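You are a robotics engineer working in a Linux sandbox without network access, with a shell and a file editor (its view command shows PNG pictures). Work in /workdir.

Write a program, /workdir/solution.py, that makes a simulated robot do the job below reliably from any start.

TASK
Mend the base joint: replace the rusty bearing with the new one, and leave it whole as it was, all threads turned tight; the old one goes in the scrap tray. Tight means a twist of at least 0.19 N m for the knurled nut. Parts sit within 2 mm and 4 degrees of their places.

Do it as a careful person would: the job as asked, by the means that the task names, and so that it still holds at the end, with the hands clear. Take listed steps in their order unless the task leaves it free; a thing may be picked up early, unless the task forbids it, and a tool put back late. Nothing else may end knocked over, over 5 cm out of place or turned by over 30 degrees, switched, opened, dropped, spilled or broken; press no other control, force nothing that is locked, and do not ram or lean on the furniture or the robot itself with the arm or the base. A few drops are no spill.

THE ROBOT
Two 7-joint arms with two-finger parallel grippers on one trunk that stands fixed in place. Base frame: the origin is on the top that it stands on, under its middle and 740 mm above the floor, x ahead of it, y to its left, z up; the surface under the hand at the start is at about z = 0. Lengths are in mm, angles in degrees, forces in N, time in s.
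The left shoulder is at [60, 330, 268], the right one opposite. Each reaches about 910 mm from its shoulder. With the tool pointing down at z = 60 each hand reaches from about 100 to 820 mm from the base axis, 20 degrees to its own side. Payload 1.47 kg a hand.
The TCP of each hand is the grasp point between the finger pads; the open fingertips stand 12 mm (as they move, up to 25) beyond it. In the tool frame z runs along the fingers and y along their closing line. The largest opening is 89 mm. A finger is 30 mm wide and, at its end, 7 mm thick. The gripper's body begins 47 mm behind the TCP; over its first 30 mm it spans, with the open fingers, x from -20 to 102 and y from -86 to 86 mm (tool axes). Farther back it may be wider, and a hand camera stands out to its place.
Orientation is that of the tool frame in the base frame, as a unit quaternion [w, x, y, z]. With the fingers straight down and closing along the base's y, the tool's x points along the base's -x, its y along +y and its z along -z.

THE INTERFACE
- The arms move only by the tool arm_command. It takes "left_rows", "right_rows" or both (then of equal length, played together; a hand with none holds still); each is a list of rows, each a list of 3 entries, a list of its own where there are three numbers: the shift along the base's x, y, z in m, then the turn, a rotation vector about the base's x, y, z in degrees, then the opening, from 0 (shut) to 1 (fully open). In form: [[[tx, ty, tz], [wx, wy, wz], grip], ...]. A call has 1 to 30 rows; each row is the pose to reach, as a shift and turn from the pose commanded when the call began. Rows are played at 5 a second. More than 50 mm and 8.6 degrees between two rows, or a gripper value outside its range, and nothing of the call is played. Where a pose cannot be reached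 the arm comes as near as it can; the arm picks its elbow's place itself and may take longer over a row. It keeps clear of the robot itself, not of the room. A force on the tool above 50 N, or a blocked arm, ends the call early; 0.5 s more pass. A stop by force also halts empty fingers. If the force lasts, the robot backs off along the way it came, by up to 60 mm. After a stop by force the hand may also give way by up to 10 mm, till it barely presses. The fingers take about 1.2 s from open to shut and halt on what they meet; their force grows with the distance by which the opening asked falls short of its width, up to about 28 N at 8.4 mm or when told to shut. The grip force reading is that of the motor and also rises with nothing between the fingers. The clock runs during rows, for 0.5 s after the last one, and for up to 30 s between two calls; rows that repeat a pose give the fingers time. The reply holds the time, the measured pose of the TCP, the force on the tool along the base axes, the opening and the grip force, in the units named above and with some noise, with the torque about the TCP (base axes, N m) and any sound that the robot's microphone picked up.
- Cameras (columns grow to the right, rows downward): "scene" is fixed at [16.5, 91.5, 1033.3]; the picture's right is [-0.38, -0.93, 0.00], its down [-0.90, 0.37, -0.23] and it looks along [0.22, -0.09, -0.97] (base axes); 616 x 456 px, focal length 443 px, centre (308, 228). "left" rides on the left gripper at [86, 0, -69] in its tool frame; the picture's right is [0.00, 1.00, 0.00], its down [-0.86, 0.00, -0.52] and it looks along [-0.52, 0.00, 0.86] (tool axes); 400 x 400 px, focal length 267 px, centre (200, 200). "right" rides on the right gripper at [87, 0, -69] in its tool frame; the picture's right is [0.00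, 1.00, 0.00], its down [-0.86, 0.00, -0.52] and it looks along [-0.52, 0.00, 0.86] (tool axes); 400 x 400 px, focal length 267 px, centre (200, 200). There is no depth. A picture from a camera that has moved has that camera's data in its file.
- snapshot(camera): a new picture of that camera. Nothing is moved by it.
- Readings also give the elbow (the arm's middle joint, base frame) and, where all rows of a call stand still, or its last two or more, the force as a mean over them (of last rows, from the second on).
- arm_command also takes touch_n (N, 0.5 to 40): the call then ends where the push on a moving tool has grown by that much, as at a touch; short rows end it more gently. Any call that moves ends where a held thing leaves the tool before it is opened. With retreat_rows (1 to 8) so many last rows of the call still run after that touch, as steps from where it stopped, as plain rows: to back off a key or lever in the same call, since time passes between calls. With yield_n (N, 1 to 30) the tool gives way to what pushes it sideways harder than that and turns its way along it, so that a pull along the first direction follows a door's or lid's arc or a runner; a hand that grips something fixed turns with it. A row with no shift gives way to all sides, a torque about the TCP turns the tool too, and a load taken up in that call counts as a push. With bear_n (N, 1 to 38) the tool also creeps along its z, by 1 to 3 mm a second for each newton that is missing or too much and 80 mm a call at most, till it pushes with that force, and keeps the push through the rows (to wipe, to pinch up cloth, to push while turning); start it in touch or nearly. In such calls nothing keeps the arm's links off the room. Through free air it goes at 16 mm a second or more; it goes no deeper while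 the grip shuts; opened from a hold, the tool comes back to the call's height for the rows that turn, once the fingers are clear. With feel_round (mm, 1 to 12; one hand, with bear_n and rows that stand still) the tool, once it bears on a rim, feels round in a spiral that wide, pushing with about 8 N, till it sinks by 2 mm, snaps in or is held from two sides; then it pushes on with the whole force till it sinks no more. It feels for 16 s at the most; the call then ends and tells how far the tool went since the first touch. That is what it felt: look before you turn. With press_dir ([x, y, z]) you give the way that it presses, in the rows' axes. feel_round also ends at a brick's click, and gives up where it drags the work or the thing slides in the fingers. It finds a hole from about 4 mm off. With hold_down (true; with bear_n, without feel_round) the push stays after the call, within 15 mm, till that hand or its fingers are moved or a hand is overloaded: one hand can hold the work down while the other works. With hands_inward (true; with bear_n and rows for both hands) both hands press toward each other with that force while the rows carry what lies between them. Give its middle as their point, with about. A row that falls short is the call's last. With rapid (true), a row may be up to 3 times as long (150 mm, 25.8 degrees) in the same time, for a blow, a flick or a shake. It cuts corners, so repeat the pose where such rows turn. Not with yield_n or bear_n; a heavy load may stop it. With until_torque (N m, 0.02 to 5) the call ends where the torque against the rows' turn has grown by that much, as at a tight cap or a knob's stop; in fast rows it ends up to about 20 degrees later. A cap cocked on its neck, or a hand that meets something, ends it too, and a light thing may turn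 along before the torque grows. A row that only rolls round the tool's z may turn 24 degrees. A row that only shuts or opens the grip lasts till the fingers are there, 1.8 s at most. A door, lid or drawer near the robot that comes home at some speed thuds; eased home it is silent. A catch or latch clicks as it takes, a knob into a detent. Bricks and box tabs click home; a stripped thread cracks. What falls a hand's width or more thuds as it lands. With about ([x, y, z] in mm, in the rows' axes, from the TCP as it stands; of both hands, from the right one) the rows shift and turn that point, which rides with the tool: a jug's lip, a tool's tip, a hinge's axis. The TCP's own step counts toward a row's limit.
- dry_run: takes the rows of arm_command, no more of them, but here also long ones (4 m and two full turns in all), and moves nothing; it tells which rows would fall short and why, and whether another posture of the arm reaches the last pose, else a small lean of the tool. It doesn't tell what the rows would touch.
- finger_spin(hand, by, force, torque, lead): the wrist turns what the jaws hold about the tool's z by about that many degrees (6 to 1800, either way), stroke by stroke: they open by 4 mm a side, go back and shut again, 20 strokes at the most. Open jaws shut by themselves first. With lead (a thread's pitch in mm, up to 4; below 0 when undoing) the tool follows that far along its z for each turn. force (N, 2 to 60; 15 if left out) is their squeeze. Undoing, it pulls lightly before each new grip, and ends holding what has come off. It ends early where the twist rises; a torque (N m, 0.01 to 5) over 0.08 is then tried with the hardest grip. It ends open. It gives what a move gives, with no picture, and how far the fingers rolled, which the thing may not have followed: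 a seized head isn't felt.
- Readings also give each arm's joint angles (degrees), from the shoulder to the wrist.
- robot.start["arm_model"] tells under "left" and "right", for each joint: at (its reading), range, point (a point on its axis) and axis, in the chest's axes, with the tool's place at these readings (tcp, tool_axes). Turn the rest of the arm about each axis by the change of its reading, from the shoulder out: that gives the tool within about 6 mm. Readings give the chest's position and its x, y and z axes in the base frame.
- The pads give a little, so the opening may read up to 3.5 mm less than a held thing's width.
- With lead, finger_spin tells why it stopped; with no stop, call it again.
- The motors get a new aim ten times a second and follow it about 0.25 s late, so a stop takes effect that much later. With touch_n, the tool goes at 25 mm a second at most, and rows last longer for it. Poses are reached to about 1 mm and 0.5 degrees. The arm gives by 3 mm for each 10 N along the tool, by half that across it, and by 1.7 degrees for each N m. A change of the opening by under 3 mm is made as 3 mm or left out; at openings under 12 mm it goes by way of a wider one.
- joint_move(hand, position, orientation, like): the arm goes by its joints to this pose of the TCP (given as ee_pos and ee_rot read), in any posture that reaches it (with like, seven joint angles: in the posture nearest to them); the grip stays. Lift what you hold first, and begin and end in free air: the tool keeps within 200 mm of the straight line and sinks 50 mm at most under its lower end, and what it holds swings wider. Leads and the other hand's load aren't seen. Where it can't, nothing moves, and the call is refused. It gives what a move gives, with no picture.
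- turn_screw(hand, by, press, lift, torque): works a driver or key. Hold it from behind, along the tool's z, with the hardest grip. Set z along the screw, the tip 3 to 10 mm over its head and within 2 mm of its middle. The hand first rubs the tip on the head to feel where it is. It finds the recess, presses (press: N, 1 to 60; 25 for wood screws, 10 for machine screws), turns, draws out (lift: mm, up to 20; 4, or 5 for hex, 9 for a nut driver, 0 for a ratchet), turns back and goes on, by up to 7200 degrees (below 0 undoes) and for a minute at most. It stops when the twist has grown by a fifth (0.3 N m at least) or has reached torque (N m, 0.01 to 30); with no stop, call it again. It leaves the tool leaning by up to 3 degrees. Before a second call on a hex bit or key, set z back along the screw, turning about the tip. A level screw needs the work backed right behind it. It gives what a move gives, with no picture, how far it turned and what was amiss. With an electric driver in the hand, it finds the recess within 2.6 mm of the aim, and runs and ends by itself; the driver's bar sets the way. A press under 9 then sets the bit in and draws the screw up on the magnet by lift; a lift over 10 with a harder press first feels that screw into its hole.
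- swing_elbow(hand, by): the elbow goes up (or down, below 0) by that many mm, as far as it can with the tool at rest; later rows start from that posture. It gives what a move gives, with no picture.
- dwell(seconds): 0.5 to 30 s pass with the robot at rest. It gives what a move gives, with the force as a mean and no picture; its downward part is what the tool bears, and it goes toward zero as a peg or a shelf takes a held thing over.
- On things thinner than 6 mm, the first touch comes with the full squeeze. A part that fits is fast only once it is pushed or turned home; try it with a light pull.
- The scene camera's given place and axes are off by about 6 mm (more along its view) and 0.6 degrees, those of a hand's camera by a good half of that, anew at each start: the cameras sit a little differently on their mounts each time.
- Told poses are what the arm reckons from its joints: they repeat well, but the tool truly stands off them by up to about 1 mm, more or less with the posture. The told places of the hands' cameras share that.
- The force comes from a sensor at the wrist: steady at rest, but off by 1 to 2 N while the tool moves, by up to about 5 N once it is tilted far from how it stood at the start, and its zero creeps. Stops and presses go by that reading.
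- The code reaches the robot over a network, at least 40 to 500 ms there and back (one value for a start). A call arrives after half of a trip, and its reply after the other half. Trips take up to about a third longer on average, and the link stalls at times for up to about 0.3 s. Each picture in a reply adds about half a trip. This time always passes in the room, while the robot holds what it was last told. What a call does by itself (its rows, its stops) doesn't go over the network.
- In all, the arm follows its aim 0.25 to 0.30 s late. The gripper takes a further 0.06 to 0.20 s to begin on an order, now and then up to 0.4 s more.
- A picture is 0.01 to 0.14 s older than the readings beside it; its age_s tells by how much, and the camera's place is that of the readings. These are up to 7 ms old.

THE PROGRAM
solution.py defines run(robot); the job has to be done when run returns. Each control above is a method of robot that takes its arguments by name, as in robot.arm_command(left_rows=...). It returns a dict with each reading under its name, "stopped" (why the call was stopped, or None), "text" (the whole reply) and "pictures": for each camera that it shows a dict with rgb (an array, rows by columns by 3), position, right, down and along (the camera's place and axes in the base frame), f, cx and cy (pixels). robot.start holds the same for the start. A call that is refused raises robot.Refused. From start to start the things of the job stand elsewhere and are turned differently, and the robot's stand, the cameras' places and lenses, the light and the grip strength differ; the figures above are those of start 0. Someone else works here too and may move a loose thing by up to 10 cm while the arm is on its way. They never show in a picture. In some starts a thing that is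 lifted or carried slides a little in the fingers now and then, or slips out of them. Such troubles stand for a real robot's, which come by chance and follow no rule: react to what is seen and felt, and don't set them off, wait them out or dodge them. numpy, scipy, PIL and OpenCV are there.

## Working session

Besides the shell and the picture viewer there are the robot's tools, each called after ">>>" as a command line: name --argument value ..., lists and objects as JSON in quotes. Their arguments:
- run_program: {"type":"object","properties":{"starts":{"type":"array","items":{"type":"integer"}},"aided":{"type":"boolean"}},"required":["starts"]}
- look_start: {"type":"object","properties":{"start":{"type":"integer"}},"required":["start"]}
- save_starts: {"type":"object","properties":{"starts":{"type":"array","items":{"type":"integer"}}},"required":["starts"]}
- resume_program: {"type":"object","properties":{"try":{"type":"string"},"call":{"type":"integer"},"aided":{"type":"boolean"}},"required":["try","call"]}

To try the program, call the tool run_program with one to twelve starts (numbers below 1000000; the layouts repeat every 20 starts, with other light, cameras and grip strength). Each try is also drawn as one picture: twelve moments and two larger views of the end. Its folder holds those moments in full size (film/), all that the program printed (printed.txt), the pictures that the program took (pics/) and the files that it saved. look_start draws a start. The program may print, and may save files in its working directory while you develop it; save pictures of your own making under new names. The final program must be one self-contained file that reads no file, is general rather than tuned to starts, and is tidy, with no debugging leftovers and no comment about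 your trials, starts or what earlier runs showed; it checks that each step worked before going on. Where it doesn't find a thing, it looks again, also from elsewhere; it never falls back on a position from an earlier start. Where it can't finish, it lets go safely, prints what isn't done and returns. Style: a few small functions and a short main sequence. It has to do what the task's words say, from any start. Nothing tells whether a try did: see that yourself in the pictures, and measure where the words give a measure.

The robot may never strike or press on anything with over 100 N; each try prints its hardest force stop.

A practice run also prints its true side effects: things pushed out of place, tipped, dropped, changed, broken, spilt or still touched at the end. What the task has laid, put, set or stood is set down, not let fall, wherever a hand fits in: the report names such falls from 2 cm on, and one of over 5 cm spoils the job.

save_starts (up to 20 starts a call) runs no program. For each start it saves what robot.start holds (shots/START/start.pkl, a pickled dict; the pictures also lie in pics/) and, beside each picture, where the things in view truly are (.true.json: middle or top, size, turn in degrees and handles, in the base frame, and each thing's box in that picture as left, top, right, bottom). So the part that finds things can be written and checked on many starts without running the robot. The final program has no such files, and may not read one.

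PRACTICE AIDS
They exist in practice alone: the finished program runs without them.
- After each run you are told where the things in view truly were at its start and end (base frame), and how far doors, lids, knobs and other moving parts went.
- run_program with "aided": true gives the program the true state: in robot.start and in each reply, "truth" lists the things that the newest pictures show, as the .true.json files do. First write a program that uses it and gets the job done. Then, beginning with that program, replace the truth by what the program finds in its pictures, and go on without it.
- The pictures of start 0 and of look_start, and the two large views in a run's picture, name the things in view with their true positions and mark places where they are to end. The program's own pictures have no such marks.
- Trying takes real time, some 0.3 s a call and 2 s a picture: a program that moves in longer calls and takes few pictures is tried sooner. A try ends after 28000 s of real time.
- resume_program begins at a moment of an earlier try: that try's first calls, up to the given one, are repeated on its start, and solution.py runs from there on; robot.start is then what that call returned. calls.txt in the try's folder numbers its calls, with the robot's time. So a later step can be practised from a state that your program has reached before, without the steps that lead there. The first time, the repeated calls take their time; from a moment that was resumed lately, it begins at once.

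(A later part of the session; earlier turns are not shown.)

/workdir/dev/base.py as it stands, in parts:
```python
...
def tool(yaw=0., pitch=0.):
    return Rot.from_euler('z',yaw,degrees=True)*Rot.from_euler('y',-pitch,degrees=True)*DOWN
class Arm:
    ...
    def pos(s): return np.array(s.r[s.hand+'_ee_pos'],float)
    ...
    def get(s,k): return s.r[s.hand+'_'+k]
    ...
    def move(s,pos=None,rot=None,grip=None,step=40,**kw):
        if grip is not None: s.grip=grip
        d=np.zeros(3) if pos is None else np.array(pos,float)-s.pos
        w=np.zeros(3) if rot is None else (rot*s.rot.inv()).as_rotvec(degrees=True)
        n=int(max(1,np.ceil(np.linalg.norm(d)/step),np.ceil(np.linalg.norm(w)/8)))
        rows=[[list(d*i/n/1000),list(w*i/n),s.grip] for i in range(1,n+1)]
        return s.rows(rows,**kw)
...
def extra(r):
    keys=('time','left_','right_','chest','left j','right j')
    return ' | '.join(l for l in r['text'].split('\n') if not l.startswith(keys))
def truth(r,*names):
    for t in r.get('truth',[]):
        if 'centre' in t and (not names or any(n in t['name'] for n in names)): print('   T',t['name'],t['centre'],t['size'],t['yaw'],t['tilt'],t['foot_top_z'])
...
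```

>>> run_program --starts '[5]' --aided true

```text
start 5: the program ran to its end; ended at 101 s after 62 calls; force stops 1, the hardest at 50 N; side effects: joint nut is still touched; picture: runs/010_start5/film.png
truly, at the start (base frame, mm): new bearing middle [191.0, 129.0, 7.0], turned -148.0 degrees; turntable plate middle [360.0, 30.0, 103.0], turned -90.0 degrees; knurled nut middle [360.0, 30.0, 117.0], turned -90.0 degrees; dust cap middle [360.0, 30.0, 132.0], turned -90.0 degrees; joint scrap top [388.0, -162.0, 4.0], turned -95.0 degrees; scrap tray middle [388.0, -162.0, 11.0], turned -95.0 degrees; base joint leaflet middle [656.0, -47.0, 133.0], turned -90.0 degrees
truly, at the end (base frame, mm): new bearing middle [191.0, 129.0, 7.0], turned -148.0 degrees; turntable plate middle [360.0, 30.0, 103.0], turned -90.0 degrees; knurled nut middle [360.0, 30.0, 121.0], turned 155.0 degrees; dust cap middle [261.0, 230.0, 8.0], turned -91.0 degrees; joint scrap top [388.0, -162.0, 4.0], turned -95.0 degrees; scrap tray middle [388.0, -162.0, 11.0], turned -95.0 degrees; base joint leaflet middle [656.0, -47.0, 133.0], turned -90.0 degrees
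]), array([ 0.05,  0.1 , -0.05]))
(0, 0, 160) (array([0. , 0.2, 0.2]), array([ 0.1 ,  0.21, -0.05]))
   still (array([0.1, 0.1, 0.4]), array([ 0.05,  0.1 , -0.05]))
(1, 0, 160) (array([ 0.1, -0.2,  0.2]), array([ 0.1 ,  0.21, -0.05]))
   still (array([ 0. , -0.2,  0.2]), array([ 0.1 ,  0.21, -0.05]))
(0, 0, 160) (array([-0.1,  0.4,  0.4]), array([ 0.1 ,  0.21, -0.05]))
   still (array([0. , 0.4, 0.4]), array([ 0.1 ,  0.21, -0.05]))
(0, 1, 160) (array([0.4, 0.2, 0. ]), array([ 0.05,  0.1 , -0.05]))
   still (array([0.4, 0.1, 0. ]), array([ 0.1 ,  0.21, -0.05]))
(0, 0, 160) (array([-0.1,  0. ,  0.3]), array([ 0.1 ,  0.21, -0.05]))
   still (array([0. , 0.1, 0.2]), array([ 0.1 ,  0.21, -0.05]))
(0, 0, 151) (array([ 0.1,  0.1, -0.2]), array([ 0.1 ,  0.21, -0.05]))
   still (array([ 0.3,  0.2, -0.2]), array([ 0.05,  0.1 , -0.05]))
shut 57.6 pos [359.8  31.  137.3] F [-0.7, 1.7, 0.4] T [0.07, 0.01, -0.01] open 35.2 28.0  
 turn 59.6 pos [360.   31.  137.7] F [0.3, 2.9, -0.1] T [-0.01, -0.04, -0.03] open 35.2 27.8  
 turn 61.5 pos [359.9  31.  137.9] F [-2.3, 4.4, 1.5] T [0.04, -0.03, -0.03] open 35.2 28.0  
 pull 62.6 pos [359.9  31.  137.9] F [-1.0, 2.8, -2.8] T [0.04, -0.09, -0.02] open 35.2 27.4  
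shut 69.5 pos [359.7  31.  137.3] F [-0.7, 2.4, 0.9] T [0.09, 0.06, 0.0] open 35.2 28.2  
 turn 71.4 pos [359.9  31.  137.8] F [1.1, 3.2, -0.5] T [0.01, -0.04, -0.03] open 35.2 27.7  
 turn 73.3 pos [359.6  31.1 138.7] F [-1.5, 3.4, -0.1] T [0.16, -0.13, -0.03] open 35.2 27.6  
 pull 74.4 pos [359.5  31.2 138.7] F [-0.5, 2.4, -4.8] T [0.09, -0.12, 0.02] open 35.2 28.1  
shut 81.8 pos [359.5  30.7 138.8] F [-1.0, 2.4, 0.7] T [0.09, 0.03, -0.01] open 35.2 28.2  
 turn 83.8 pos [360.1  30.7 139.4] F [1.1, 2.5, -0.4] T [-0.01, -0.03, -0.03] open 35.2 28.3  
 turn 85.7 pos [359.9  31.3 139.8] F [-1.2, 3.6, 0.0] T [0.06, -0.02, -0.03] open 35.2 27.7  
 pull 86.9 pos [359.9  31.3 139.8] F [0.1, 2.4, -4.4] T [0.05, -0.04, 0.03] open 35.2 28.0  
shut 94.2 pos [359.9  31.  139.7] F [-1.2, 3.0, 1.2] T [0.08, 0.02, 0.0] open 35.2 28.4  
 turn 96.1 pos [359.9  31.  140.2] F [-1.1, 3.2, -0.1] T [0.01, -0.03, -0.04] open 35.2 28.4  
 turn 98.0 pos [359.9  31.2 140.8] F [-0.6, 3.5, -0.2] T [0.15, -0.05, -0.03] open 35.2 28.4  
 pull 99.1 pos [359.8  31.2 140.8] F [-0.3, 2.9, -1.3] T [0.11, -0.1, -0.02] open 35.2 28.1  
   T turntable plate [360.0, 30.0, 103.0] [100.0, 100.0, 15.0] -90.0 0 [95.0, 110.0]
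   T knurled nut [360.0, 30.0, 121.0] [36.0, 36.0, 12.0] 155.0 0 [115.0, 127.0]
```

```bash
cd /workdir; cat > dev/t1.py <<'E'
def run(robot):
    L=Arm(robot,'left'); R=Arm(robot,'right')
    R.move([300,-300,350])
    J=np.array([360,30.5,0.])
    aim=L.pos.copy(); yaw=0.
    def go(p,y=None,g=None,step=40,hold=0,**kw):
        nonlocal aim,yaw
        if g is not None: L.grip=g
        d=np.array(p)-aim; dy=0 if y is None else y-yaw
        n=int(max(1,np.ceil(np.linalg.norm(d)/step),np.ceil(abs(dy)/(kw.pop('ts',8)))))
        rows=[[list(d*i/n/1000),[0,0,dy*i/n],L.grip] for i in range(1,n+1)]
        rows+=rows[-1:]*hold
        L.rows(rows,**kw); aim=np.array(p,float); yaw+=dy
        if L.r['stopped']:
            aim[2]=L.pos[2]; yaw+=(L.rot*tool(yaw).inv()).as_rotvec(degrees=True)[2]
    def sh(t): print(t,'z %.1f'%L.pos[2],'yaw %.0f'%yaw,'F',L.get('ft_force'),'Tz',L.get('torque')[2],L.get('opening'),extra(L.r)[:150])
    go(J+[0,0,230],130,.45); go(J+[0,0,151])
    go(aim,g=0); go(J+[0,0,200],step=10); go(J+[-100,200,200]); go(J+[-100,200,27]); go(aim,g=.45); go(J+[-100,200,200]); go(J+[0,0,200],20,.55)
    z=137
    go(J+[0,0,z])
    go(aim,g=0)
    for k in range(6): go(aim,yaw+2); sh('break')
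    go(aim,g=.55); go(aim,20)
    for k in range(13):
        go(aim,g=0); z+=1
        go(J+[0,0,z+1],yaw+240,ts=20); sh(' turn')
        go(J+[0,0,z+6],touch_n=8,step=1); sh(' pull')
        if not L.r['stopped']: break
        go(J+[0,0,z]); go(aim,g=.55); go(aim,yaw-240,ts=24)
    go(J+[0,0,170],step=10,touch_n=10); truth(robot.snapshot(camera='left'),'nut','plate')
    go(J+[0,0,140],touch_n=4); sh('on'); z=aim[2]
    for k in range(8):
        z-=1
        go(J+[0,0,z-1],yaw-240,ts=20,until_torque=.15); sh(' turn')
        if L.r['stopped']: break
        go(aim,g=.55); go(J+[0,0,z],yaw+240,ts=24); go(aim,g=0)
    truth(robot.snapshot(camera='left'),'nut','plate')
E
cat dev/base.py dev/t1.py > solution.py
```

```text
(no output)
```

>>> run_program --starts '[5]' --aided true

```text
start 5: the program ran to its end; ended at 206 s after 107 calls; force stops 0; side effects: joint nut is still touched; picture: runs/011_start5/film.png
truly, at the start (base frame, mm): new bearing middle [191.0, 129.0, 7.0], turned -148.0 degrees; turntable plate middle [360.0, 30.0, 103.0], turned -90.0 degrees; knurled nut middle [360.0, 30.0, 117.0], turned -90.0 degrees; dust cap middle [360.0, 30.0, 132.0], turned -90.0 degrees; joint scrap top [388.0, -162.0, 4.0], turned -95.0 degrees; scrap tray middle [388.0, -162.0, 11.0], turned -95.0 degrees; base joint leaflet middle [656.0, -47.0, 133.0], turned -90.0 degrees
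truly, at the end (base frame, mm): new bearing middle [191.0, 129.0, 7.0], turned -148.0 degrees; turntable plate middle [360.0, 30.0, 103.0], turned -90.0 degrees; knurled nut middle [360.0, 30.0, 118.0], turned 153.0 degrees; dust cap middle [261.0, 230.0, 8.0], turned -91.0 degrees; joint scrap top [388.0, -162.0, 4.0], turned -95.0 degrees; scrap tray middle [388.0, -162.0, 11.0], turned -95.0 degrees; base joint leaflet middle [656.0, -47.0, 133.0], turned -90.0 degrees
he force on the tool changed by as much as was asked; the commanded pose now lies on the row's line, as far along as th
 turn z 141.1 yaw 260 F [0.7, 2.4, -1.0] Tz -0.02 34.8 
 pull z 141.1 yaw 260 F [-0.2, 1.2, -0.4] Tz 0.04 34.8 stopped in row 4 (left hand): the force on the tool changed by as much as was asked; the commanded pose now lies on the row's line, as far along as th
 turn z 142.3 yaw 260 F [1.2, 2.6, -2.3] Tz -0.04 34.8 
 pull z 142.2 yaw 261 F [0.2, 1.0, -0.3] Tz 0.03 34.8 stopped in row 5 (left hand): the force on the tool changed by as much as was asked; the commanded pose now lies on the row's line, as far along as th
 turn z 142.7 yaw 261 F [2.1, 2.2, -2.9] Tz -0.02 34.8 
 pull z 142.7 yaw 261 F [0.2, 1.0, -0.1] Tz 0.04 34.8 stopped in row 5 (left hand): the force on the tool changed by as much as was asked; the commanded pose now lies on the row's line, as far along as th
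 turn z 143.9 yaw 261 F [1.5, 3.1, -1.0] Tz -0.04 34.8 
 pull z 143.9 yaw 261 F [0.5, 1.0, -0.1] Tz 0.03 34.8 stopped in row 4 (left hand): the force on the tool changed by as much as was asked; the commanded pose now lies on the row's line, as far along as th
 turn z 145.2 yaw 261 F [1.2, 3.0, -2.1] Tz -0.02 34.8 
 pull z 145.2 yaw 260 F [0.3, 1.3, -0.5] Tz 0.03 34.8 stopped in row 5 (left hand): the force on the tool changed by as much as was asked; the commanded pose now lies on the row's line, as far along as th
 turn z 147.0 yaw 260 F [0.4, 2.1, 0.0] Tz 0.0 34.8 
 pull z 151.8 yaw 260 F [-0.3, -0.4, -0.6] Tz 0.0 34.8 
   T turntable plate [360.0, 30.0, 103.0] [100.0, 100.0, 15.0] -90.0 0 [95.0, 110.0]
   T knurled nut [360.0, 30.0, 150.0] [36.0, 36.0, 12.0] -84.0 0 [144.0, 156.0]
on z 146.2 yaw 260 F [-0.4, 0.0, 0.2] Tz -0.01 34.8 stopped in row 1 (left hand): the force on the tool changed by as much as was asked; the commanded pose now lies on the row's line, as far along as th
 turn z 145.2 yaw 20 F [-0.7, 3.3, 2.6] Tz 0.03 34.8 
 turn z 144.9 yaw 20 F [-1.8, 3.1, 2.6] Tz 0.01 34.8 
 turn z 143.3 yaw 20 F [-1.6, 2.8, 2.7] Tz 0.02 34.8 
 turn z 142.4 yaw 20 F [-1.9, 3.2, 2.8] Tz 0.02 34.8 
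 turn z 141.3 yaw 20 F [-2.2, 2.5, 2.5] Tz 0.02 34.8 
 turn z 140.5 yaw 20 F [-2.1, 2.1, 2.7] Tz 0.03 34.8 
 turn z 139.3 yaw 20 F [-1.9, 2.2, 2.4] Tz 0.03 34.8 
 turn z 138.2 yaw 20 F [-1.4, 2.5, 2.5] Tz 0.04 34.8 
   T turntable plate [360.0, 30.0, 103.0] [100.0, 100.0, 15.0] -90.0 0 [95.0, 110.0]
   T knurled nut [360.0, 30.0, 118.0] [36.0, 36.0, 12.0] 153.0 0 [112.0, 124.0]
```

```bash
cd /workdir; head -32 $(ls -d runs/* | tail -1)/printed.txt | cut -c1-100; tail -1 $(ls -d runs/* | tail -1)/calls.txt
```

```text
break z 136.7 yaw 22 F [-0.2, 3.4, 0.7] Tz -0.35 35.2 
break z 136.7 yaw 24 F [-0.1, 3.5, 0.6] Tz -0.34 35.2 
break z 136.7 yaw 26 F [-0.2, 3.4, 0.5] Tz -0.35 35.2 
break z 136.8 yaw 28 F [-0.1, 3.2, 0.7] Tz -0.33 35.2 
break z 136.8 yaw 30 F [-0.4, 3.3, 0.6] Tz -0.3 35.2 
break z 136.8 yaw 32 F [-0.8, 3.4, 1.1] Tz -0.27 35.2 
 turn z 137.7 yaw 260 F [-0.4, -0.2, -1.3] Tz 0.0 34.8 
 pull z 137.7 yaw 260 F [-0.8, 0.2, 0.2] Tz 0.03 34.8 stopped in row 4 (left hand): the force on the
 turn z 138.7 yaw 260 F [1.7, 3.0, -0.6] Tz -0.03 34.8 
 pull z 138.7 yaw 261 F [0.6, 1.3, -0.2] Tz 0.03 34.8 stopped in row 5 (left hand): the force on the
 turn z 139.8 yaw 261 F [0.6, 2.5, -0.9] Tz -0.03 34.8 
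 pull z 139.8 yaw 260 F [-0.2, 1.1, -0.3] Tz 0.04 34.8 stopped in row 5 (left hand): the force on th
 turn z 141.1 yaw 260 F [0.7, 2.4, -1.0] Tz -0.02 34.8 
 pull z 141.1 yaw 260 F [-0.2, 1.2, -0.4] Tz 0.04 34.8 stopped in row 4 (left hand): the force on th
 turn z 142.3 yaw 260 F [1.2, 2.6, -2.3] Tz -0.04 34.8 
 pull z 142.2 yaw 261 F [0.2, 1.0, -0.3] Tz 0.03 34.8 stopped in row 5 (left hand): the force on the
 turn z 142.7 yaw 261 F [2.1, 2.2, -2.9] Tz -0.02 34.8 
 pull z 142.7 yaw 261 F [0.2, 1.0, -0.1] Tz 0.04 34.8 stopped in row 5 (left hand): the force on the
 turn z 143.9 yaw 261 F [1.5, 3.1, -1.0] Tz -0.04 34.8 
 pull z 143.9 yaw 261 F [0.5, 1.0, -0.1] Tz 0.03 34.8 stopped in row 4 (left hand): the force on the
 turn z 145.2 yaw 261 F [1.2, 3.0, -2.1] Tz -0.02 34.8 
 pull z 145.2 yaw 260 F [0.3, 1.3, -0.5] Tz 0.03 34.8 stopped in row 5 (left hand): the force on the
 turn z 147.0 yaw 260 F [0.4, 2.1, 0.0] Tz 0.0 34.8 
 pull z 151.8 yaw 260 F [-0.3, -0.4, -0.6] Tz 0.0 34.8 
   T turntable plate [360.0, 30.0, 103.0] [100.0, 100.0, 15.0] -90.0 0 [95.0, 110.0]
   T knurled nut [360.0, 30.0, 150.0] [36.0, 36.0, 12.0] -84.0 0 [144.0, 156.0]
on z 146.2 yaw 260 F [-0.4, 0.0, 0.2] Tz -0.01 34.8 stopped in row 1 (left hand): the force on the t
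 turn z 145.2 yaw 20 F [-0.7, 3.3, 2.6] Tz 0.03 34.8 
 turn z 144.9 yaw 20 F [-1.8, 3.1, 2.6] Tz 0.01 34.8 
 turn z 143.3 yaw 20 F [-1.6, 2.8, 2.7] Tz 0.02 34.8 
 turn z 142.4 yaw 20 F [-1.9, 3.2, 2.8] Tz 0.02 34.8 
 turn z 141.3 yaw 20 F [-2.2, 2.5, 2.5] Tz 0.02 34.8 
107 205.6 s snapshot
```

```bash
cd /workdir; python3 - <<'E'
s=open('dev/t1.py').read()
i=s.index("    go(J+[0,0,230],130,.45)")
s=s[:i].replace("    R.move([300,-300,350])\n","").replace("yaw=0.","yaw=260.")+'''
    aim[:2]=J[:2]; L.grip=0; z=137.5
    for k in range(9):
        go(aim,yaw-20,ts=20); sh('t')
    go(aim,g=.55); go(J+[0,0,z],260,ts=24); go(aim,g=0)
    for k in range(25):
        go(aim,yaw-8); sh('t')
        if L.get('torque')[2]>.5: break
    truth(robot.snapshot(camera='left'),'nut','plate')
    go(aim,g=.55); go(J+[0,0,200]); go([261,230,200],130,g=.45); go([261,230,27]); go(aim,g=0); go([261,230,200]); go(J+[0,0,200]); go(J+[0,0,165])
    for z in np.arange(158,145,-1.):
        go(J+[0,0,z]); sh('cap')
        if L.get('ft_force')[2]>20: break
    truth(robot.snapshot(camera='left'),'cap')
    go(aim,g=.45); go(J+[0,0,200]); truth(robot.snapshot(camera='left'),'cap','nut')
'''
open('dev/t1.py','w').write(s)
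E
cat dev/base.py dev/t1.py > solution.py
```

```text
(no output)
```

>>> resume_program --try "011_start5" --call 107 --aided true

```text
start 5: the program ran to its end; ended at 257 s after 46 calls; force stops 0; side effects: none; picture: runs/012_start5/film.png
truly, at the start (base frame, mm): new bearing middle [191.0, 129.0, 7.0], turned -148.0 degrees; turntable plate middle [360.0, 30.0, 103.0], turned -90.0 degrees; knurled nut middle [360.0, 30.0, 117.0], turned -90.0 degrees; dust cap middle [360.0, 30.0, 132.0], turned -90.0 degrees; joint scrap top [388.0, -162.0, 4.0], turned -95.0 degrees; scrap tray middle [388.0, -162.0, 11.0], turned -95.0 degrees; base joint leaflet middle [656.0, -47.0, 133.0], turned -90.0 degrees
truly, at the end (base frame, mm): new bearing middle [191.0, 129.0, 7.0], turned -148.0 degrees; turntable plate middle [360.0, 30.0, 103.0], turned -90.0 degrees; knurled nut middle [360.0, 30.0, 117.0], turned -85.0 degrees; dust cap middle [360.0, 30.0, 133.0], turned -92.0 degrees; joint scrap top [388.0, -162.0, 4.0], turned -95.0 degrees; scrap tray middle [388.0, -162.0, 11.0], turned -95.0 degrees; base joint leaflet middle [656.0, -47.0, 133.0], turned -90.0 degrees
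t z 137.8 yaw 240 F [-3.5, -0.1, 0.0] Tz 0.01 34.8 
t z 137.8 yaw 220 F [-3.2, 0.0, 0.0] Tz 0.04 34.8 
t z 137.7 yaw 200 F [-3.2, 0.8, -0.3] Tz 0.01 34.8 
t z 137.6 yaw 180 F [-3.0, 0.3, -0.1] Tz 0.04 34.8 
t z 137.3 yaw 160 F [-2.8, 2.5, -0.1] Tz 0.04 34.8 
t z 137.2 yaw 140 F [-2.8, 1.8, 0.1] Tz 0.02 34.8 
t z 137.1 yaw 120 F [-2.5, 1.7, -0.4] Tz 0.02 34.8 
t z 137.4 yaw 100 F [-2.4, 2.4, -0.2] Tz 0.01 34.8 
t z 137.3 yaw 80 F [-2.4, 2.4, -0.2] Tz 0.01 34.8 
t z 137.7 yaw 252 F [-0.8, -0.2, -0.3] Tz 0.0 34.8 
t z 137.7 yaw 244 F [-3.4, 0.6, 1.1] Tz 0.04 34.8 
t z 137.7 yaw 236 F [-3.2, 0.5, 0.8] Tz 0.03 34.8 
t z 137.6 yaw 228 F [-3.6, 1.0, 1.0] Tz 0.04 34.8 
t z 137.6 yaw 220 F [-3.5, 0.9, 1.1] Tz 0.16 34.8 
t z 137.6 yaw 212 F [-3.2, 0.7, 0.7] Tz 0.27 34.8 
t z 137.5 yaw 204 F [-3.0, 0.7, 1.0] Tz 0.34 34.8 
t z 137.7 yaw 196 F [-2.0, 1.0, 0.3] Tz 0.52 35.2 
   T turntable plate [360.0, 30.0, 103.0] [100.0, 100.0, 15.0] -90.0 0 [95.0, 110.0]
   T knurled nut [360.0, 30.0, 117.0] [36.0, 36.0, 12.0] -85.0 0 [111.0, 123.0]
cap z 158.3 yaw 130 F [-0.2, -0.4, -0.1] Tz 0.01 18.8 
cap z 157.2 yaw 130 F [-0.3, -0.5, -0.3] Tz 0.01 18.8 
cap z 156.2 yaw 130 F [-0.4, -0.5, -0.2] Tz 0.01 18.8 
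cap z 155.2 yaw 130 F [-0.4, -0.4, -0.2] Tz 0.0 18.8 
cap z 154.2 yaw 130 F [-0.3, -0.4, -0.1] Tz 0.0 18.8 
cap z 153.1 yaw 130 F [-0.1, -0.5, -0.3] Tz 0.0 18.8 
cap z 153.1 yaw 130 F [-0.2, -0.3, 0.0] Tz 0.0 18.8 
cap z 152.2 yaw 130 F [-0.6, -0.1, 2.0] Tz 0.0 18.8 
cap z 152.1 yaw 130 F [-1.0, 0.2, 4.4] Tz -0.01 18.8 
cap z 152.1 yaw 130 F [-2.0, 1.4, 6.8] Tz -0.01 18.8 
cap z 152.0 yaw 130 F [-1.2, 1.6, 8.0] Tz 0.0 18.8 
cap z 151.9 yaw 130 F [-1.9, 2.2, 9.8] Tz 0.0 18.8 
cap z 151.9 yaw 130 F [-1.9, 2.0, 9.8] Tz 0.0 18.8 
   T dust cap [360.0, 30.0, 132.0] [19.0, 19.0, 15.0] -91.0 0 [125.0, 140.0]
   T knurled nut [360.0, 30.0, 117.0] [36.0, 36.0, 12.0] -85.0 0 [111.0, 123.0]
   T dust cap [360.0, 30.0, 133.0] [19.0, 19.0, 15.0] -92.0 0 [125.0, 140.0]
```

```bash
cd /workdir; head -22 $(ls -d runs/* | tail -1)/printed.txt | cut -c1-100
```

```text
t z 137.8 yaw 240 F [-3.5, -0.1, 0.0] Tz 0.01 34.8 
t z 137.8 yaw 220 F [-3.2, 0.0, 0.0] Tz 0.04 34.8 
t z 137.7 yaw 200 F [-3.2, 0.8, -0.3] Tz 0.01 34.8 
t z 137.6 yaw 180 F [-3.0, 0.3, -0.1] Tz 0.04 34.8 
t z 137.3 yaw 160 F [-2.8, 2.5, -0.1] Tz 0.04 34.8 
t z 137.2 yaw 140 F [-2.8, 1.8, 0.1] Tz 0.02 34.8 
t z 137.1 yaw 120 F [-2.5, 1.7, -0.4] Tz 0.02 34.8 
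t z 137.4 yaw 100 F [-2.4, 2.4, -0.2] Tz 0.01 34.8 
t z 137.3 yaw 80 F [-2.4, 2.4, -0.2] Tz 0.01 34.8 
t z 137.7 yaw 252 F [-0.8, -0.2, -0.3] Tz 0.0 34.8 
t z 137.7 yaw 244 F [-3.4, 0.6, 1.1] Tz 0.04 34.8 
t z 137.7 yaw 236 F [-3.2, 0.5, 0.8] Tz 0.03 34.8 
t z 137.6 yaw 228 F [-3.6, 1.0, 1.0] Tz 0.04 34.8 
t z 137.6 yaw 220 F [-3.5, 0.9, 1.1] Tz 0.16 34.8 
t z 137.6 yaw 212 F [-3.2, 0.7, 0.7] Tz 0.27 34.8 
t z 137.5 yaw 204 F [-3.0, 0.7, 1.0] Tz 0.34 34.8 
t z 137.7 yaw 196 F [-2.0, 1.0, 0.3] Tz 0.52 35.2 
   T turntable plate [360.0, 30.0, 103.0] [100.0, 100.0, 15.0] -90.0 0 [95.0, 110.0]
   T knurled nut [360.0, 30.0, 117.0] [36.0, 36.0, 12.0] -85.0 0 [111.0, 123.0]
cap z 158.3 yaw 130 F [-0.2, -0.4, -0.1] Tz 0.01 18.8 
cap z 157.2 yaw 130 F [-0.3, -0.5, -0.3] Tz 0.01 18.8 
cap z 156.2 yaw 130 F [-0.4, -0.5, -0.2] Tz 0.01 18.8 
```

```bash
cd /workdir; python3 - <<'E'
s=open('dev/t1.py').read()
i=s.index("    aim[:2]=J[:2]")
s=s[:i].replace("yaw=260.","yaw=130.")+'''
    go(aim,g=0); go(J+[0,0,170]); go(J+[0,0,155],touch_n=3); sh('touch')
    for k in range(10):
        go(aim-[0,0,1.5]); sh('cap')
        if L.get('ft_force')[2]>25: break
    go(J+[0,0,170]); go(J+[0,0,155],touch_n=3); sh('touch');
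    go(J+[0,0,200]); truth(robot.snapshot(camera='left'),'cap','nut')
    go([360,250,200],160)
    for az in (0,-60):
      for z in (25,200,330):
        for r in (170,190,210,230,620,650,680,710):
            p=np.array([60+r*np.cos(np.radians(az)),330+r*np.sin(np.radians(az)),z])
            d=(p-aim)/1000
            o=robot.dry_run(left_rows=[[[d[0],d[1],0],[0,0,az+20],0],[list(d),[0,0,az+20],0]])
            print(az,z,r,o['text'][:110].replace('\\n','|'))
    print(o)
'''
open('dev/t1.py','w').write(s)
E
cat dev/base.py dev/t1.py > solution.py
```

```text
(no output)
```

>>> resume_program --try "012_start5" --call 153 --aided true

```text
start 5: the program ran to its end; ended at 284 s after 66 calls; force stops 0; side effects: none; picture: runs/013_start5/film.png
truly, at the start (base frame, mm): new bearing middle [191.0, 129.0, 7.0], turned -148.0 degrees; turntable plate middle [360.0, 30.0, 103.0], turned -90.0 degrees; knurled nut middle [360.0, 30.0, 117.0], turned -90.0 degrees; dust cap middle [360.0, 30.0, 132.0], turned -90.0 degrees; joint scrap top [388.0, -162.0, 4.0], turned -95.0 degrees; scrap tray middle [388.0, -162.0, 11.0], turned -95.0 degrees; base joint leaflet middle [656.0, -47.0, 133.0], turned -90.0 degrees
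truly, at the end (base frame, mm): new bearing middle [191.0, 129.0, 7.0], turned -148.0 degrees; turntable plate middle [360.0, 30.0, 103.0], turned -90.0 degrees; knurled nut middle [360.0, 30.0, 117.0], turned -85.0 degrees; dust cap middle [360.0, 30.0, 132.0], turned -92.0 degrees; joint scrap top [388.0, -162.0, 4.0], turned -95.0 degrees; scrap tray middle [388.0, -162.0, 11.0], turned -95.0 degrees; base joint leaflet middle [656.0, -47.0, 133.0], turned -90.0 degrees; grease carton middle [665.0, 520.0, 40.0], turned -94.0 degrees
t: row 1 (row 1: the arm is stretched; short by 10.0 mm and 1.0 degrees; another post
-60 200 170 every row is in reach
-60 200 190 every row is in reach
-60 200 210 every row is in reach
-60 200 230 every row is in reach
-60 200 620 every row is in reach
-60 200 650 every row is in reach
-60 200 680 every row is in reach
-60 200 710 left hand would fall short: row 1, 2 (row 1: the arm is stretched; short by 10.0 mm and 1.0 degrees; no clear 
-60 330 170 every row is in reach
-60 330 190 every row is in reach
-60 330 210 every row is in reach
-60 330 230 every row is in reach
-60 330 620 every row is in reach
-60 330 650 every row is in reach
-60 330 680 left hand would fall short: row 2 (row 2: the arm is stretched; short by 70.0 mm and 0.0 degrees; no clear pos
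-60 330 710 left hand would fall short: row 1, 2 (row 1: the arm is stretched; short by 10.0 mm and 1.0 degrees; no clear 
{'stopped': None, 'text': 'left hand would fall short: row 1, 2 (row 1: the arm is stretched; short by 10.0 mm and 1.0 degrees; no clear posture reaches the last pose from here; it does with the tool turned by [-26.0, -15.0, 0.0] degrees about the base axes)', 'left hand would fall short': 'row 1, 2 (row 1: the arm is stretched; short by 10.0 mm and 1.0 degrees; no clear posture reaches the last pose from here; it does with the tool turned by [-26.0, -15.0, 0.0] degrees about the base axes)', 'truth': [{'name': 'new bearing', 'centre': [191.0, 129.0, 7.0], 'size': [47.0, 47.0, 14.0], 'yaw': -148.0, 'tilt': 0, 'foot_top_z': [0.0, 14.0]}, {'name': 'turntable plate', 'centre': [360.0, 30.0, 103.0], 'size': [100.0, 100.0, 15.0], 'yaw': -90.0, 'tilt': 0, 'foot_top_z': [95.0, 110.0]}, {'name': 'knurled nut', 'centre': [360.0, 30.0, 117.0], 'size': [36.0, 36.0, 12.0], 'yaw': -85.0, 'tilt': 0, 'foot_top_z': [111.0, 123.0]}, {'name': 'dust cap', 'centre': [360.0, 30.0, 132.0], 'size': [19.0, 19.0, 15.0], 'yaw': -92.0, 'tilt': 0, 'foot_top_z': [124.0, 139.0]}, {'name': 'joint scrap', 'top': [388.0, -162.0, 4.0], 'size': [104.0, 84.0], 'yaw': -95.0}, {'name': 'scrap tray', 'centre': [388.0, -162.0, 11.0], 'size': [110.0, 90.0, 22.0], 'yaw': -95.0, 'tilt': 0, 'foot_top_z': [0.0, 22.0]}, {'name': 'base joint leaflet', 'centre': [656.0, -47.0, 133.0], 'size': [420.0, 193.0, 265.0], 'yaw': -90.0, 'tilt': 0, 'foot_top_z': [0.0, 265.0]}, {'name': 'grease carton', 'centre': [665.0, 520.0, 40.0], 'size': [150.0, 110.0, 80.0], 'yaw': -94.0, 'tilt': 0, 'foot_top_z': [0.0, 80.0]}], 'pictures': {}}
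```

```bash
cd /workdir; head -45 $(ls -d runs/* | tail -1)/printed.txt | cut -c1-110
```

```text
touch z 163.7 yaw 130 F [-0.3, -0.2, 1.0] Tz 0.0 0.0 stopped in row 1 (left hand): the force on the tool chang
cap z 163.6 yaw 130 F [-1.2, 0.7, 4.2] Tz 0.0 0.0 
cap z 163.5 yaw 130 F [-2.2, 1.4, 6.3] Tz 0.0 0.0 
cap z 163.5 yaw 130 F [-1.3, 1.4, 7.4] Tz 0.0 0.0 
cap z 162.6 yaw 130 F [-4.0, 3.2, 10.7] Tz 0.0 0.0 heard: snap
cap z 162.5 yaw 130 F [-2.6, 2.8, 11.7] Tz 0.0 0.0 
cap z 162.5 yaw 130 F [-3.6, 4.1, 15.5] Tz 0.0 0.0 
cap z 162.5 yaw 130 F [-4.4, 4.8, 17.5] Tz -0.01 0.0 
cap z 162.5 yaw 130 F [-6.1, 4.4, 20.9] Tz 0.01 0.0 
cap z 162.5 yaw 130 F [-7.1, 5.3, 23.2] Tz 0.01 0.0 
cap z 162.5 yaw 130 F [-6.6, 5.8, 26.1] Tz -0.02 0.0 
touch z 162.6 yaw 130 F [-1.0, 0.1, 1.2] Tz -0.01 0.0 stopped in row 1 (left hand): the force on the tool chan
   T knurled nut [360.0, 30.0, 117.0] [36.0, 36.0, 12.0] -85.0 0 [111.0, 123.0]
   T dust cap [360.0, 30.0, 132.0] [19.0, 19.0, 15.0] -92.0 0 [124.0, 139.0]
0 25 170 left hand would fall short: row 2 (row 2: joint 2, 4 at its end (1 is at the shoulder); short by 17.0
0 25 190 every row is in reach
0 25 210 every row is in reach
0 25 230 every row is in reach
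0 25 620 every row is in reach
0 25 650 every row is in reach
0 25 680 every row is in reach
0 25 710 left hand would fall short: row 1 (row 1: the arm is stretched; short by 11.0 mm and 0.0 degrees; ano
0 200 170 every row is in reach
0 200 190 every row is in reach
0 200 210 every row is in reach
0 200 230 every row is in reach
0 200 620 every row is in reach
0 200 650 every row is in reach
0 200 680 every row is in reach
0 200 710 left hand would fall short: row 1, 2 (row 1: the arm is stretched; short by 11.0 mm and 0.0 degrees;
0 330 170 every row is in reach
0 330 190 every row is in reach
0 330 210 every row is in reach
0 330 230 every row is in reach
0 330 620 every row is in reach
0 330 650 every row is in reach
0 330 680 left hand would fall short: row 2 (row 2: the arm is stretched; short by 71.0 mm and 0.0 degrees; no
0 330 710 left hand would fall short: row 1, 2 (row 1: the arm is stretched; short by 11.0 mm and 0.0 degrees;
-60 25 170 left hand would fall short: row 2 (row 2: joint 4 at its end (1 is at the shoulder); short by 12.0 
-60 25 190 every row is in reach
-60 25 210 every row is in reach
-60 25 230 every row is in reach
-60 25 620 every row is in reach
-60 25 650 every row is in reach
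-60 25 680 every row is in reach
```

```bash
cd /workdir; cat > dev/aided.py <<'E'
import pickle
from dataclasses import dataclass
import cv2
import numpy as np
from scipy.spatial.transform import Rotation
np.set_printoptions(precision=1, suppress=True)
LOG = []

@dataclass(frozen=True)
class Part:
    name: str
    radius: float
    height: float
    width: float
    ledge: float
    seat: float

CAP = Part("dust cap", 9.5, 15, 19, 0, 124)
NUT = Part("knurled nut", 18, 12.5, 35, 0, 110.5)
PLATE = Part("turntable plate", 50, 15.5, 50, 5, 95)
PULLEY = Part("toothed pulley", 43, 19, 48, 10, 76)
SPACER = Part("brass spacer", 14.5, 10, 29, 0, 66)
OLD = Part("rusty bearing", 23.5, 14, 47, 0, 52)
NEW = Part("new bearing", 23.5, 14, 47, 0, 52)
DOWN = Rotation.from_quat([0, 1, 0, 0])
FULL = 88.9

def tips(w): return np.sqrt(55**2 - (w / 2 - 9)**2) - 30
def unit(a): return np.array([np.cos(np.radians(a)), np.sin(np.radians(a))])
def bearing_of(v): return np.degrees(np.arctan2(v[1], v[0]))
def wrap(a, p=360): return (a + p / 2) % p - p / 2
def hold(part): return part.ledge + 1.5 + tips(part.width)

class Arm:
    def __init__(self, robot, hand):
        self.robot, self.hand, self.reply = robot, hand, robot.start
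        model = robot.start["arm_model"][hand]
        self.shoulder = np.add(robot.start["chest position"], model["point"][0])[:2]
        self.aim, self.opening, self.lean = self.pos, FULL, np.zeros(3)
        self.yaw = self.neutral(self.aim) + self.read("joint angles")[6] * np.sign(model["axis"][6][2])
        self.yaw += self.twist()[2]
    def read(self, key): return np.array(self.reply[f"{self.hand}_{key}"], float)
    @property
    def pos(self): return self.read("ee_pos")
    def twist(self):
        meant = Rotation.from_euler("z", self.yaw, degrees=True) * DOWN
        return (Rotation.from_quat(self.read("ee_rot"), scalar_first=True) * meant.inv()).as_rotvec(degrees=True)
    def neutral(self, xy): return bearing_of(xy[:2] - self.shoulder) + 180
    def reaches(self, xy): return 205 < np.linalg.norm(xy[:2] - self.shoulder) < 650
    def rows(self, points, yaws):
        return [[list((p - self.aim) / 1000), [0, 0, y - self.yaw], self.opening / FULL] for p, y in zip(points, yaws)]
    def go(self, xy=None, z=None, yaw=None, opening=None, step=40, roll=8, wait=0, **stops):
        goal = np.r_[self.aim[:2] if xy is None else xy[:2], self.aim[2] if z is None else z]
        yaw = self.yaw if yaw is None else yaw
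        if opening is not None: self.opening = min(opening, FULL)
        n = int(max(1, np.ceil(np.linalg.norm(goal - self.aim) * 1.0 / step), np.ceil(abs(yaw - self.yaw) / roll)))
        share = np.r_[np.arange(1, n + 1) / n, np.ones(wait)]
        points = self.aim + np.outer(share, goal - self.aim)
        r0, r1 = (np.linalg.norm(p[:2] - self.shoulder) for p in (self.aim, goal))
        for p in points:
            r = np.linalg.norm(p[:2] - self.shoulder)
            p[:2] = self.shoulder + (p[:2] - self.shoulder) * max(1, min(r0, r1, 240) / r)
        yaws = self.yaw + share * (yaw - self.yaw)
        for k in range(0, len(points), 30):
            ps, ys = points[k:k + 30], yaws[k:k + 30]
            self.reply = self.robot.arm_command(**{f"{self.hand}_rows": self.rows(ps, ys)}, **stops)
            start, self.aim, self.yaw = self.aim, ps[-1], ys[-1]
            text = self.reply["text"]
            for l in text.split("\n"):
                if l.startswith("heard") or "out of reach" in l or (l.startswith("stopped") and "as was asked" not in l): print("  !", self.reply["time"], l[:230])
            if self.reply["stopped"] or "out of reach" in text:
                vertical = np.linalg.norm(self.aim[:2] - start[:2]) < 1
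                self.aim = np.r_[self.aim[:2] if vertical else self.pos[:2], self.pos[2]]
                self.yaw += self.twist()[2]
                return False
        return True
    def snap(self, tag):
        r = self.robot.snapshot(camera=self.hand)
        self.reply = {**self.reply, **r}
        LOG.append(dict(tag=tag, hand=self.hand, pic=r["pictures"][self.hand], truth=r["truth"], pos=self.pos, rot=self.read("ee_rot"), yaw=self.yaw, opening=float(self.read("opening")), force=self.read("ft_force")))
        for t in r["truth"]: KNOWN[t["name"]] = t
        return {t["name"]: t for t in r["truth"]}

KNOWN = {}
GX, GY = np.meshgrid(np.arange(-100, 800, 5.), np.arange(-600, 700, 5.), indexing="ij")
def heights(joint, jyaw, skip=None):
    H = np.zeros(GX.shape)
    def box(c, size, yaw, h):
        u = unit(yaw); a = (GX - c[0]) * u[0] + (GY - c[1]) * u[1]; b = -(GX - c[0]) * u[1] + (GY - c[1]) * u[0]
        m = (abs(a) < size[0] / 2) & (abs(b) < size[1] / 2); H[m] = np.maximum(H[m], h)
    def disc(c, r, h):
        m = np.hypot(GX - c[0], GY - c[1]) < r; H[m] = np.maximum(H[m], h)
    box(joint, (215, 130), jyaw, 40); disc(joint, 52, 140); disc((0, 0), 80, 500); disc((60, 330), 75, 500); disc((60, -330), 75, 500)
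    for n, t in KNOWN.items():
        if "centre" not in t or n == skip: continue
        if n in ("base joint leaflet", "scrap tray", "grease carton"): box(t["centre"], t["size"], t["yaw"], t["size"][2])
        elif t["foot_top_z"][0] < 45: disc(t["centre"], t["size"][0] / 2, t["foot_top_z"][1])
    return H
def room(H, z): return cv2.distanceTransform((H <= z).astype(np.uint8), cv2.DIST_L2, 5) * 5
def at(D, p): return D[int(round((p[0] + 100) / 5)), int(round((p[1] + 600) / 5))]

class Job:
    def __init__(self, robot):
        self.robot = robot
        self.arms = [Arm(robot, h) for h in ("left", "right")]
        for t in robot.start["truth"]: KNOWN[t["name"]] = t
        LOG.append(dict(tag="start", hand="scene", pic=robot.start["pictures"]["scene"], truth=robot.start["truth"]))
        t = KNOWN["turntable plate"]; self.joint = np.array(t["centre"][:2]); self.jyaw = t["yaw"]
        self.main = min(self.arms, key=lambda a: np.linalg.norm(a.shoulder - self.joint))
        self.busy = None; self.seen = set()
    def scene(self, tag):
        r = self.robot.snapshot(camera="scene"); LOG.append(dict(tag=tag, hand="scene", pic=r["pictures"]["scene"], truth=r["truth"]))
        for t in r["truth"]: KNOWN[t["name"]] = t
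    def rest(self, arm):
        back = unit(self.jyaw + 90); back *= np.sign(back @ self.joint)
        spots = [arm.shoulder + 260 * unit(a) for a in range(-60, 61, 5)]
        spot = max((s for s in spots if (s - self.joint) @ back < 270), key=lambda s: np.linalg.norm(s - self.joint))
        if arm.aim[2] < 300: arm.go(z=300)
        arm.go(spot, 400, arm.neutral(spot) + np.clip(arm.yaw - arm.neutral(arm.aim), -90, 90), FULL)
    def use(self, arm):
        if self.busy is arm: return arm
        self.rest(self.arms[1 - self.arms.index(arm)]); self.busy = arm
        n = arm.neutral(self.joint)
        arm.go(self.joint, max(300, arm.aim[2]), n + np.clip(arm.yaw - arm.neutral(arm.aim), -120, 120), FULL)
        if arm not in self.seen:
            self.seen.add(arm); s = np.sign(arm.yaw - n) or 1
            for z, w in [(300, 120), (300, 40), (300, -40), (300, -120), (175, -120), (175, 0), (175, 120)]:
                arm.go(z=z, yaw=n + s * w); arm.snap("survey")
        return arm
    def pick_yaw(self, arm, xy, part, prefer, skip=True):
        H = heights(self.joint, self.jyaw, part.name); low, tall = room(H, 3), room(H, 65)
        def score(y):
            cam, side = -unit(y), unit(y + 90)
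            a = min(at(low, xy + s * side * (part.width / 2 + 14) + c * cam) for s in (-1, 1) for c in (-12, 12))
            b = min(at(tall, xy + p) for p in (side * 70, -side * 70, cam * 90))
            return min(a, 20) * 3 + min(b, 60) - abs(y - prefer) / 30
        return max(arm.neutral(xy) + np.arange(-130, 131, 10), key=score)
    def spot(self, arm, part):
        H = heights(self.joint, self.jyaw); low, tall = room(H, 3), room(H, 65)
        d = np.hypot(GX - self.joint[0], GY - self.joint[1]); r = np.hypot(GX - arm.shoulder[0], GY - arm.shoulder[1])
        ok = (low > max(part.radius + 25, part.width / 2 + 45)) & (tall > 105) & (r > 250) & (r < 600) & (GX > 110)
        i = np.argmin(np.where(ok, d, 1e9)); assert ok.flat[i]
        return np.array([GX.flat[i], GY.flat[i]])
    def inhand(self, arm, part, tag):
        t = arm.snap(tag + ":" + part.name).get(part.name)
        if t: print(f"  {tag} {part.name}: t {arm.reply['time']} rel {np.array(t['centre']) - arm.pos} foot {t['foot_top_z'][0] - arm.pos[2]:.1f} ({-hold(part):.1f}) tilt {t['tilt']} yaw {t['yaw']} open {arm.read('opening')} F {arm.read('ft_force')}")
        else: print("  ", tag, part.name, "not seen")
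        return t
    def holds(self, arm, part): return abs(arm.read("opening") - part.width) < 4
    def over(self, arm, xy, yaw, z=185, opening=None):
        if arm.aim[2] < 180: arm.go(z=185)
        arm.go(xy, max(z, 185), yaw, opening, step=35)
    def take_off(self, arm, part):
        self.over(arm, self.joint, arm.neutral(self.joint), opening=part.width + 18)
        arm.snap("onspindle:" + part.name)
        z = max(84.5, part.seat + hold(part))
        arm.go(z=z + 12); arm.go(z=z, touch_n=6); arm.go(opening=0)
        self.inhand(arm, part, "gripped")
        arm.go(z=185, step=15); self.inhand(arm, part, "lifted")
    def put(self, arm, part, xy, floor=0):
        self.over(arm, xy, self.pick_yaw(arm, xy, part, arm.yaw))
        if not self.holds(arm, part): print("LOST", part.name); self.scene("lost"); arm.snap("lost"); return False
        self.inhand(arm, part, "carried")
        arm.go(z=floor + hold(part) + 25); arm.go(z=floor + hold(part) - 3, touch_n=3)
        if not self.holds(arm, part): print("LOST", part.name); return False
        print("  put", part.name, arm.pos, "expected", floor + hold(part))
        arm.go(opening=part.width + 16); arm.go(z=120); arm.snap("put:" + part.name)
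        return True
    def pick(self, part):
        for _ in range(4):
            xy = np.array(KNOWN[part.name]["centre"][:2])
            arm = self.use(self.busy if self.busy.reaches(xy) and part is NEW else self.main if self.main.reaches(xy) else self.arms[1 - self.arms.index(self.main)])
            self.over(arm, xy, self.pick_yaw(arm, xy, part, arm.neutral(self.joint)), opening=part.width + 20)
            for z in (185, 80):
                arm.go(xy, z); t = arm.snap(f"look{z}:" + part.name).get(part.name)
                if not t: break
                moved = np.linalg.norm(np.array(t["centre"][:2]) - xy)
                if moved > 3: print("MOVED", part.name, moved, t)
                xy = np.array(t["centre"][:2])
                if moved > 15: t = None; break
            if not t: self.scene("search"); continue
            if t["tilt"] > 10: print("TILTED", t); raise RuntimeError("tilted")
            z = t["foot_top_z"][0] + hold(part)
            arm.go(xy, z + 22); arm.go(z=z, touch_n=5); arm.go(opening=0)
            if self.holds(arm, part):
                self.inhand(arm, part, "gripped"); arm.go(z=185)
                if self.holds(arm, part): return arm
            print("MISSED", part.name); arm.go(opening=part.width + 20); arm.go(z=185); arm.snap("missed"); self.scene("search")
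        raise RuntimeError("no pick")
    def bring(self, part):
        for _ in range(4):
            arm = self.pick(part); t = self.inhand(arm, part, "lifted")
            yaw = arm.neutral(self.joint)
            if part in (PLATE, PULLEY): yaw += wrap(arm.yaw + self.jyaw - t["yaw"] - yaw, 180)
            self.over(arm, self.joint, yaw)
            if not self.holds(arm, part): print("LOST", part.name); self.scene("lost"); arm.snap("lost"); continue
            t = self.inhand(arm, part, "carried")
            off = np.array(t["centre"][:2]) - self.joint
            if np.linalg.norm(off) > 1.5: arm.go(arm.aim[:2] - off)
            return arm
        raise RuntimeError("no bring")
    def fit(self, part):
        arm = self.bring(part)
        z = max(84.5, part.seat + hold(part))
        arm.go(z=135 + hold(part)); ok = arm.go(z=z - 3 * (part is not NEW), touch_n=7)
        print("  fit", part.name, arm.pos, "expected", z, arm.read("ft_force")); self.inhand(arm, part, "fitted")
        arm.go(opening=part.width + 16); arm.go(z=185); print("  ->", arm.snap("onspindle:" + part.name).get(part.name))
    def unscrew(self, arm):
        n = arm.neutral(self.joint); self.over(arm, self.joint, n - 120, opening=50); arm.snap("onspindle:" + NUT.name)
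        z = NUT.seat + hold(NUT) + .5; arm.go(z=z)
        for k in range(14):
            arm.go(opening=0); z += 1
            arm.go(z=z + .7, yaw=n + 120, roll=20)
            if k > 6 and arm.go(z=z + 7, step=1.5, touch_n=7): break
            arm.go(z=z); arm.go(opening=48); arm.go(yaw=n - 120, roll=24)
        print("  strokes", k + 1); arm.go(z=185, step=15, touch_n=10); self.inhand(arm, NUT, "lifted")
    def screw(self):
        arm = self.bring(NUT); n = arm.neutral(self.joint)
        arm.go(yaw=n + 120); arm.go(z=135 + hold(NUT)); arm.go(z=115 + hold(NUT), touch_n=4); z = arm.aim[2]; print("  nut on at", arm.pos)
        for k in range(14):
            z -= 1
            if not arm.go(z=z - 1, yaw=n - 120, roll=20 if k < 8 else 5, until_torque=.15): break
            arm.go(opening=48); arm.go(z=z, yaw=n + 120, roll=24); arm.go(opening=0)
        print("  snug", k, arm.pos, arm.read("torque"))
        arm.go(opening=48); arm.go(yaw=n + 60, roll=24); arm.go(opening=0)
        for k in range(30):
            arm.go(yaw=arm.yaw - 4); print("  T %.2f" % arm.read("torque")[2], end="")
            if arm.read("torque")[2] > .38: break
        arm.go(opening=50); arm.go(z=185); print("  ->", arm.snap("onspindle:" + NUT.name).get(NUT.name))
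    def all(self):
        main = self.use(self.main); self.scene("rest")
        for part in (CAP, NUT, PLATE, PULLEY, SPACER):
            xy = self.spot(main, part); print(part.name, "to", xy)
            self.unscrew(main) if part is NUT else self.take_off(main, part)
            self.put(main, part, xy)
        tray = np.array(KNOWN["scrap tray"]["centre"][:2])
        arm = self.use(main if main.reaches(tray) else self.arms[1 - self.arms.index(main)])
        self.over(arm, tray, arm.neutral(tray)); arm.snap("tray")
        self.take_off(arm, OLD)
        while not self.put(arm, OLD, np.array(KNOWN["scrap tray"]["centre"][:2]), 4): arm = self.pick(OLD)
        for part in (NEW, SPACER, PULLEY, PLATE): print(part.name); self.fit(part)
        self.screw(); self.fit(CAP); arm = self.busy
        arm.go(opening=0); arm.go(z=170); arm.go(z=150, touch_n=18); print("  cap", arm.pos); arm.go(z=185); arm.go(opening=FULL); arm.snap("onspindle:" + CAP.name)
        self.rest(arm); self.scene("end")

def run(robot):
    try: Job(robot).all()
    finally: pickle.dump(LOG, open("log.pkl", "wb"))
E
cp dev/aided.py solution.py
```

```text
(no output)
```

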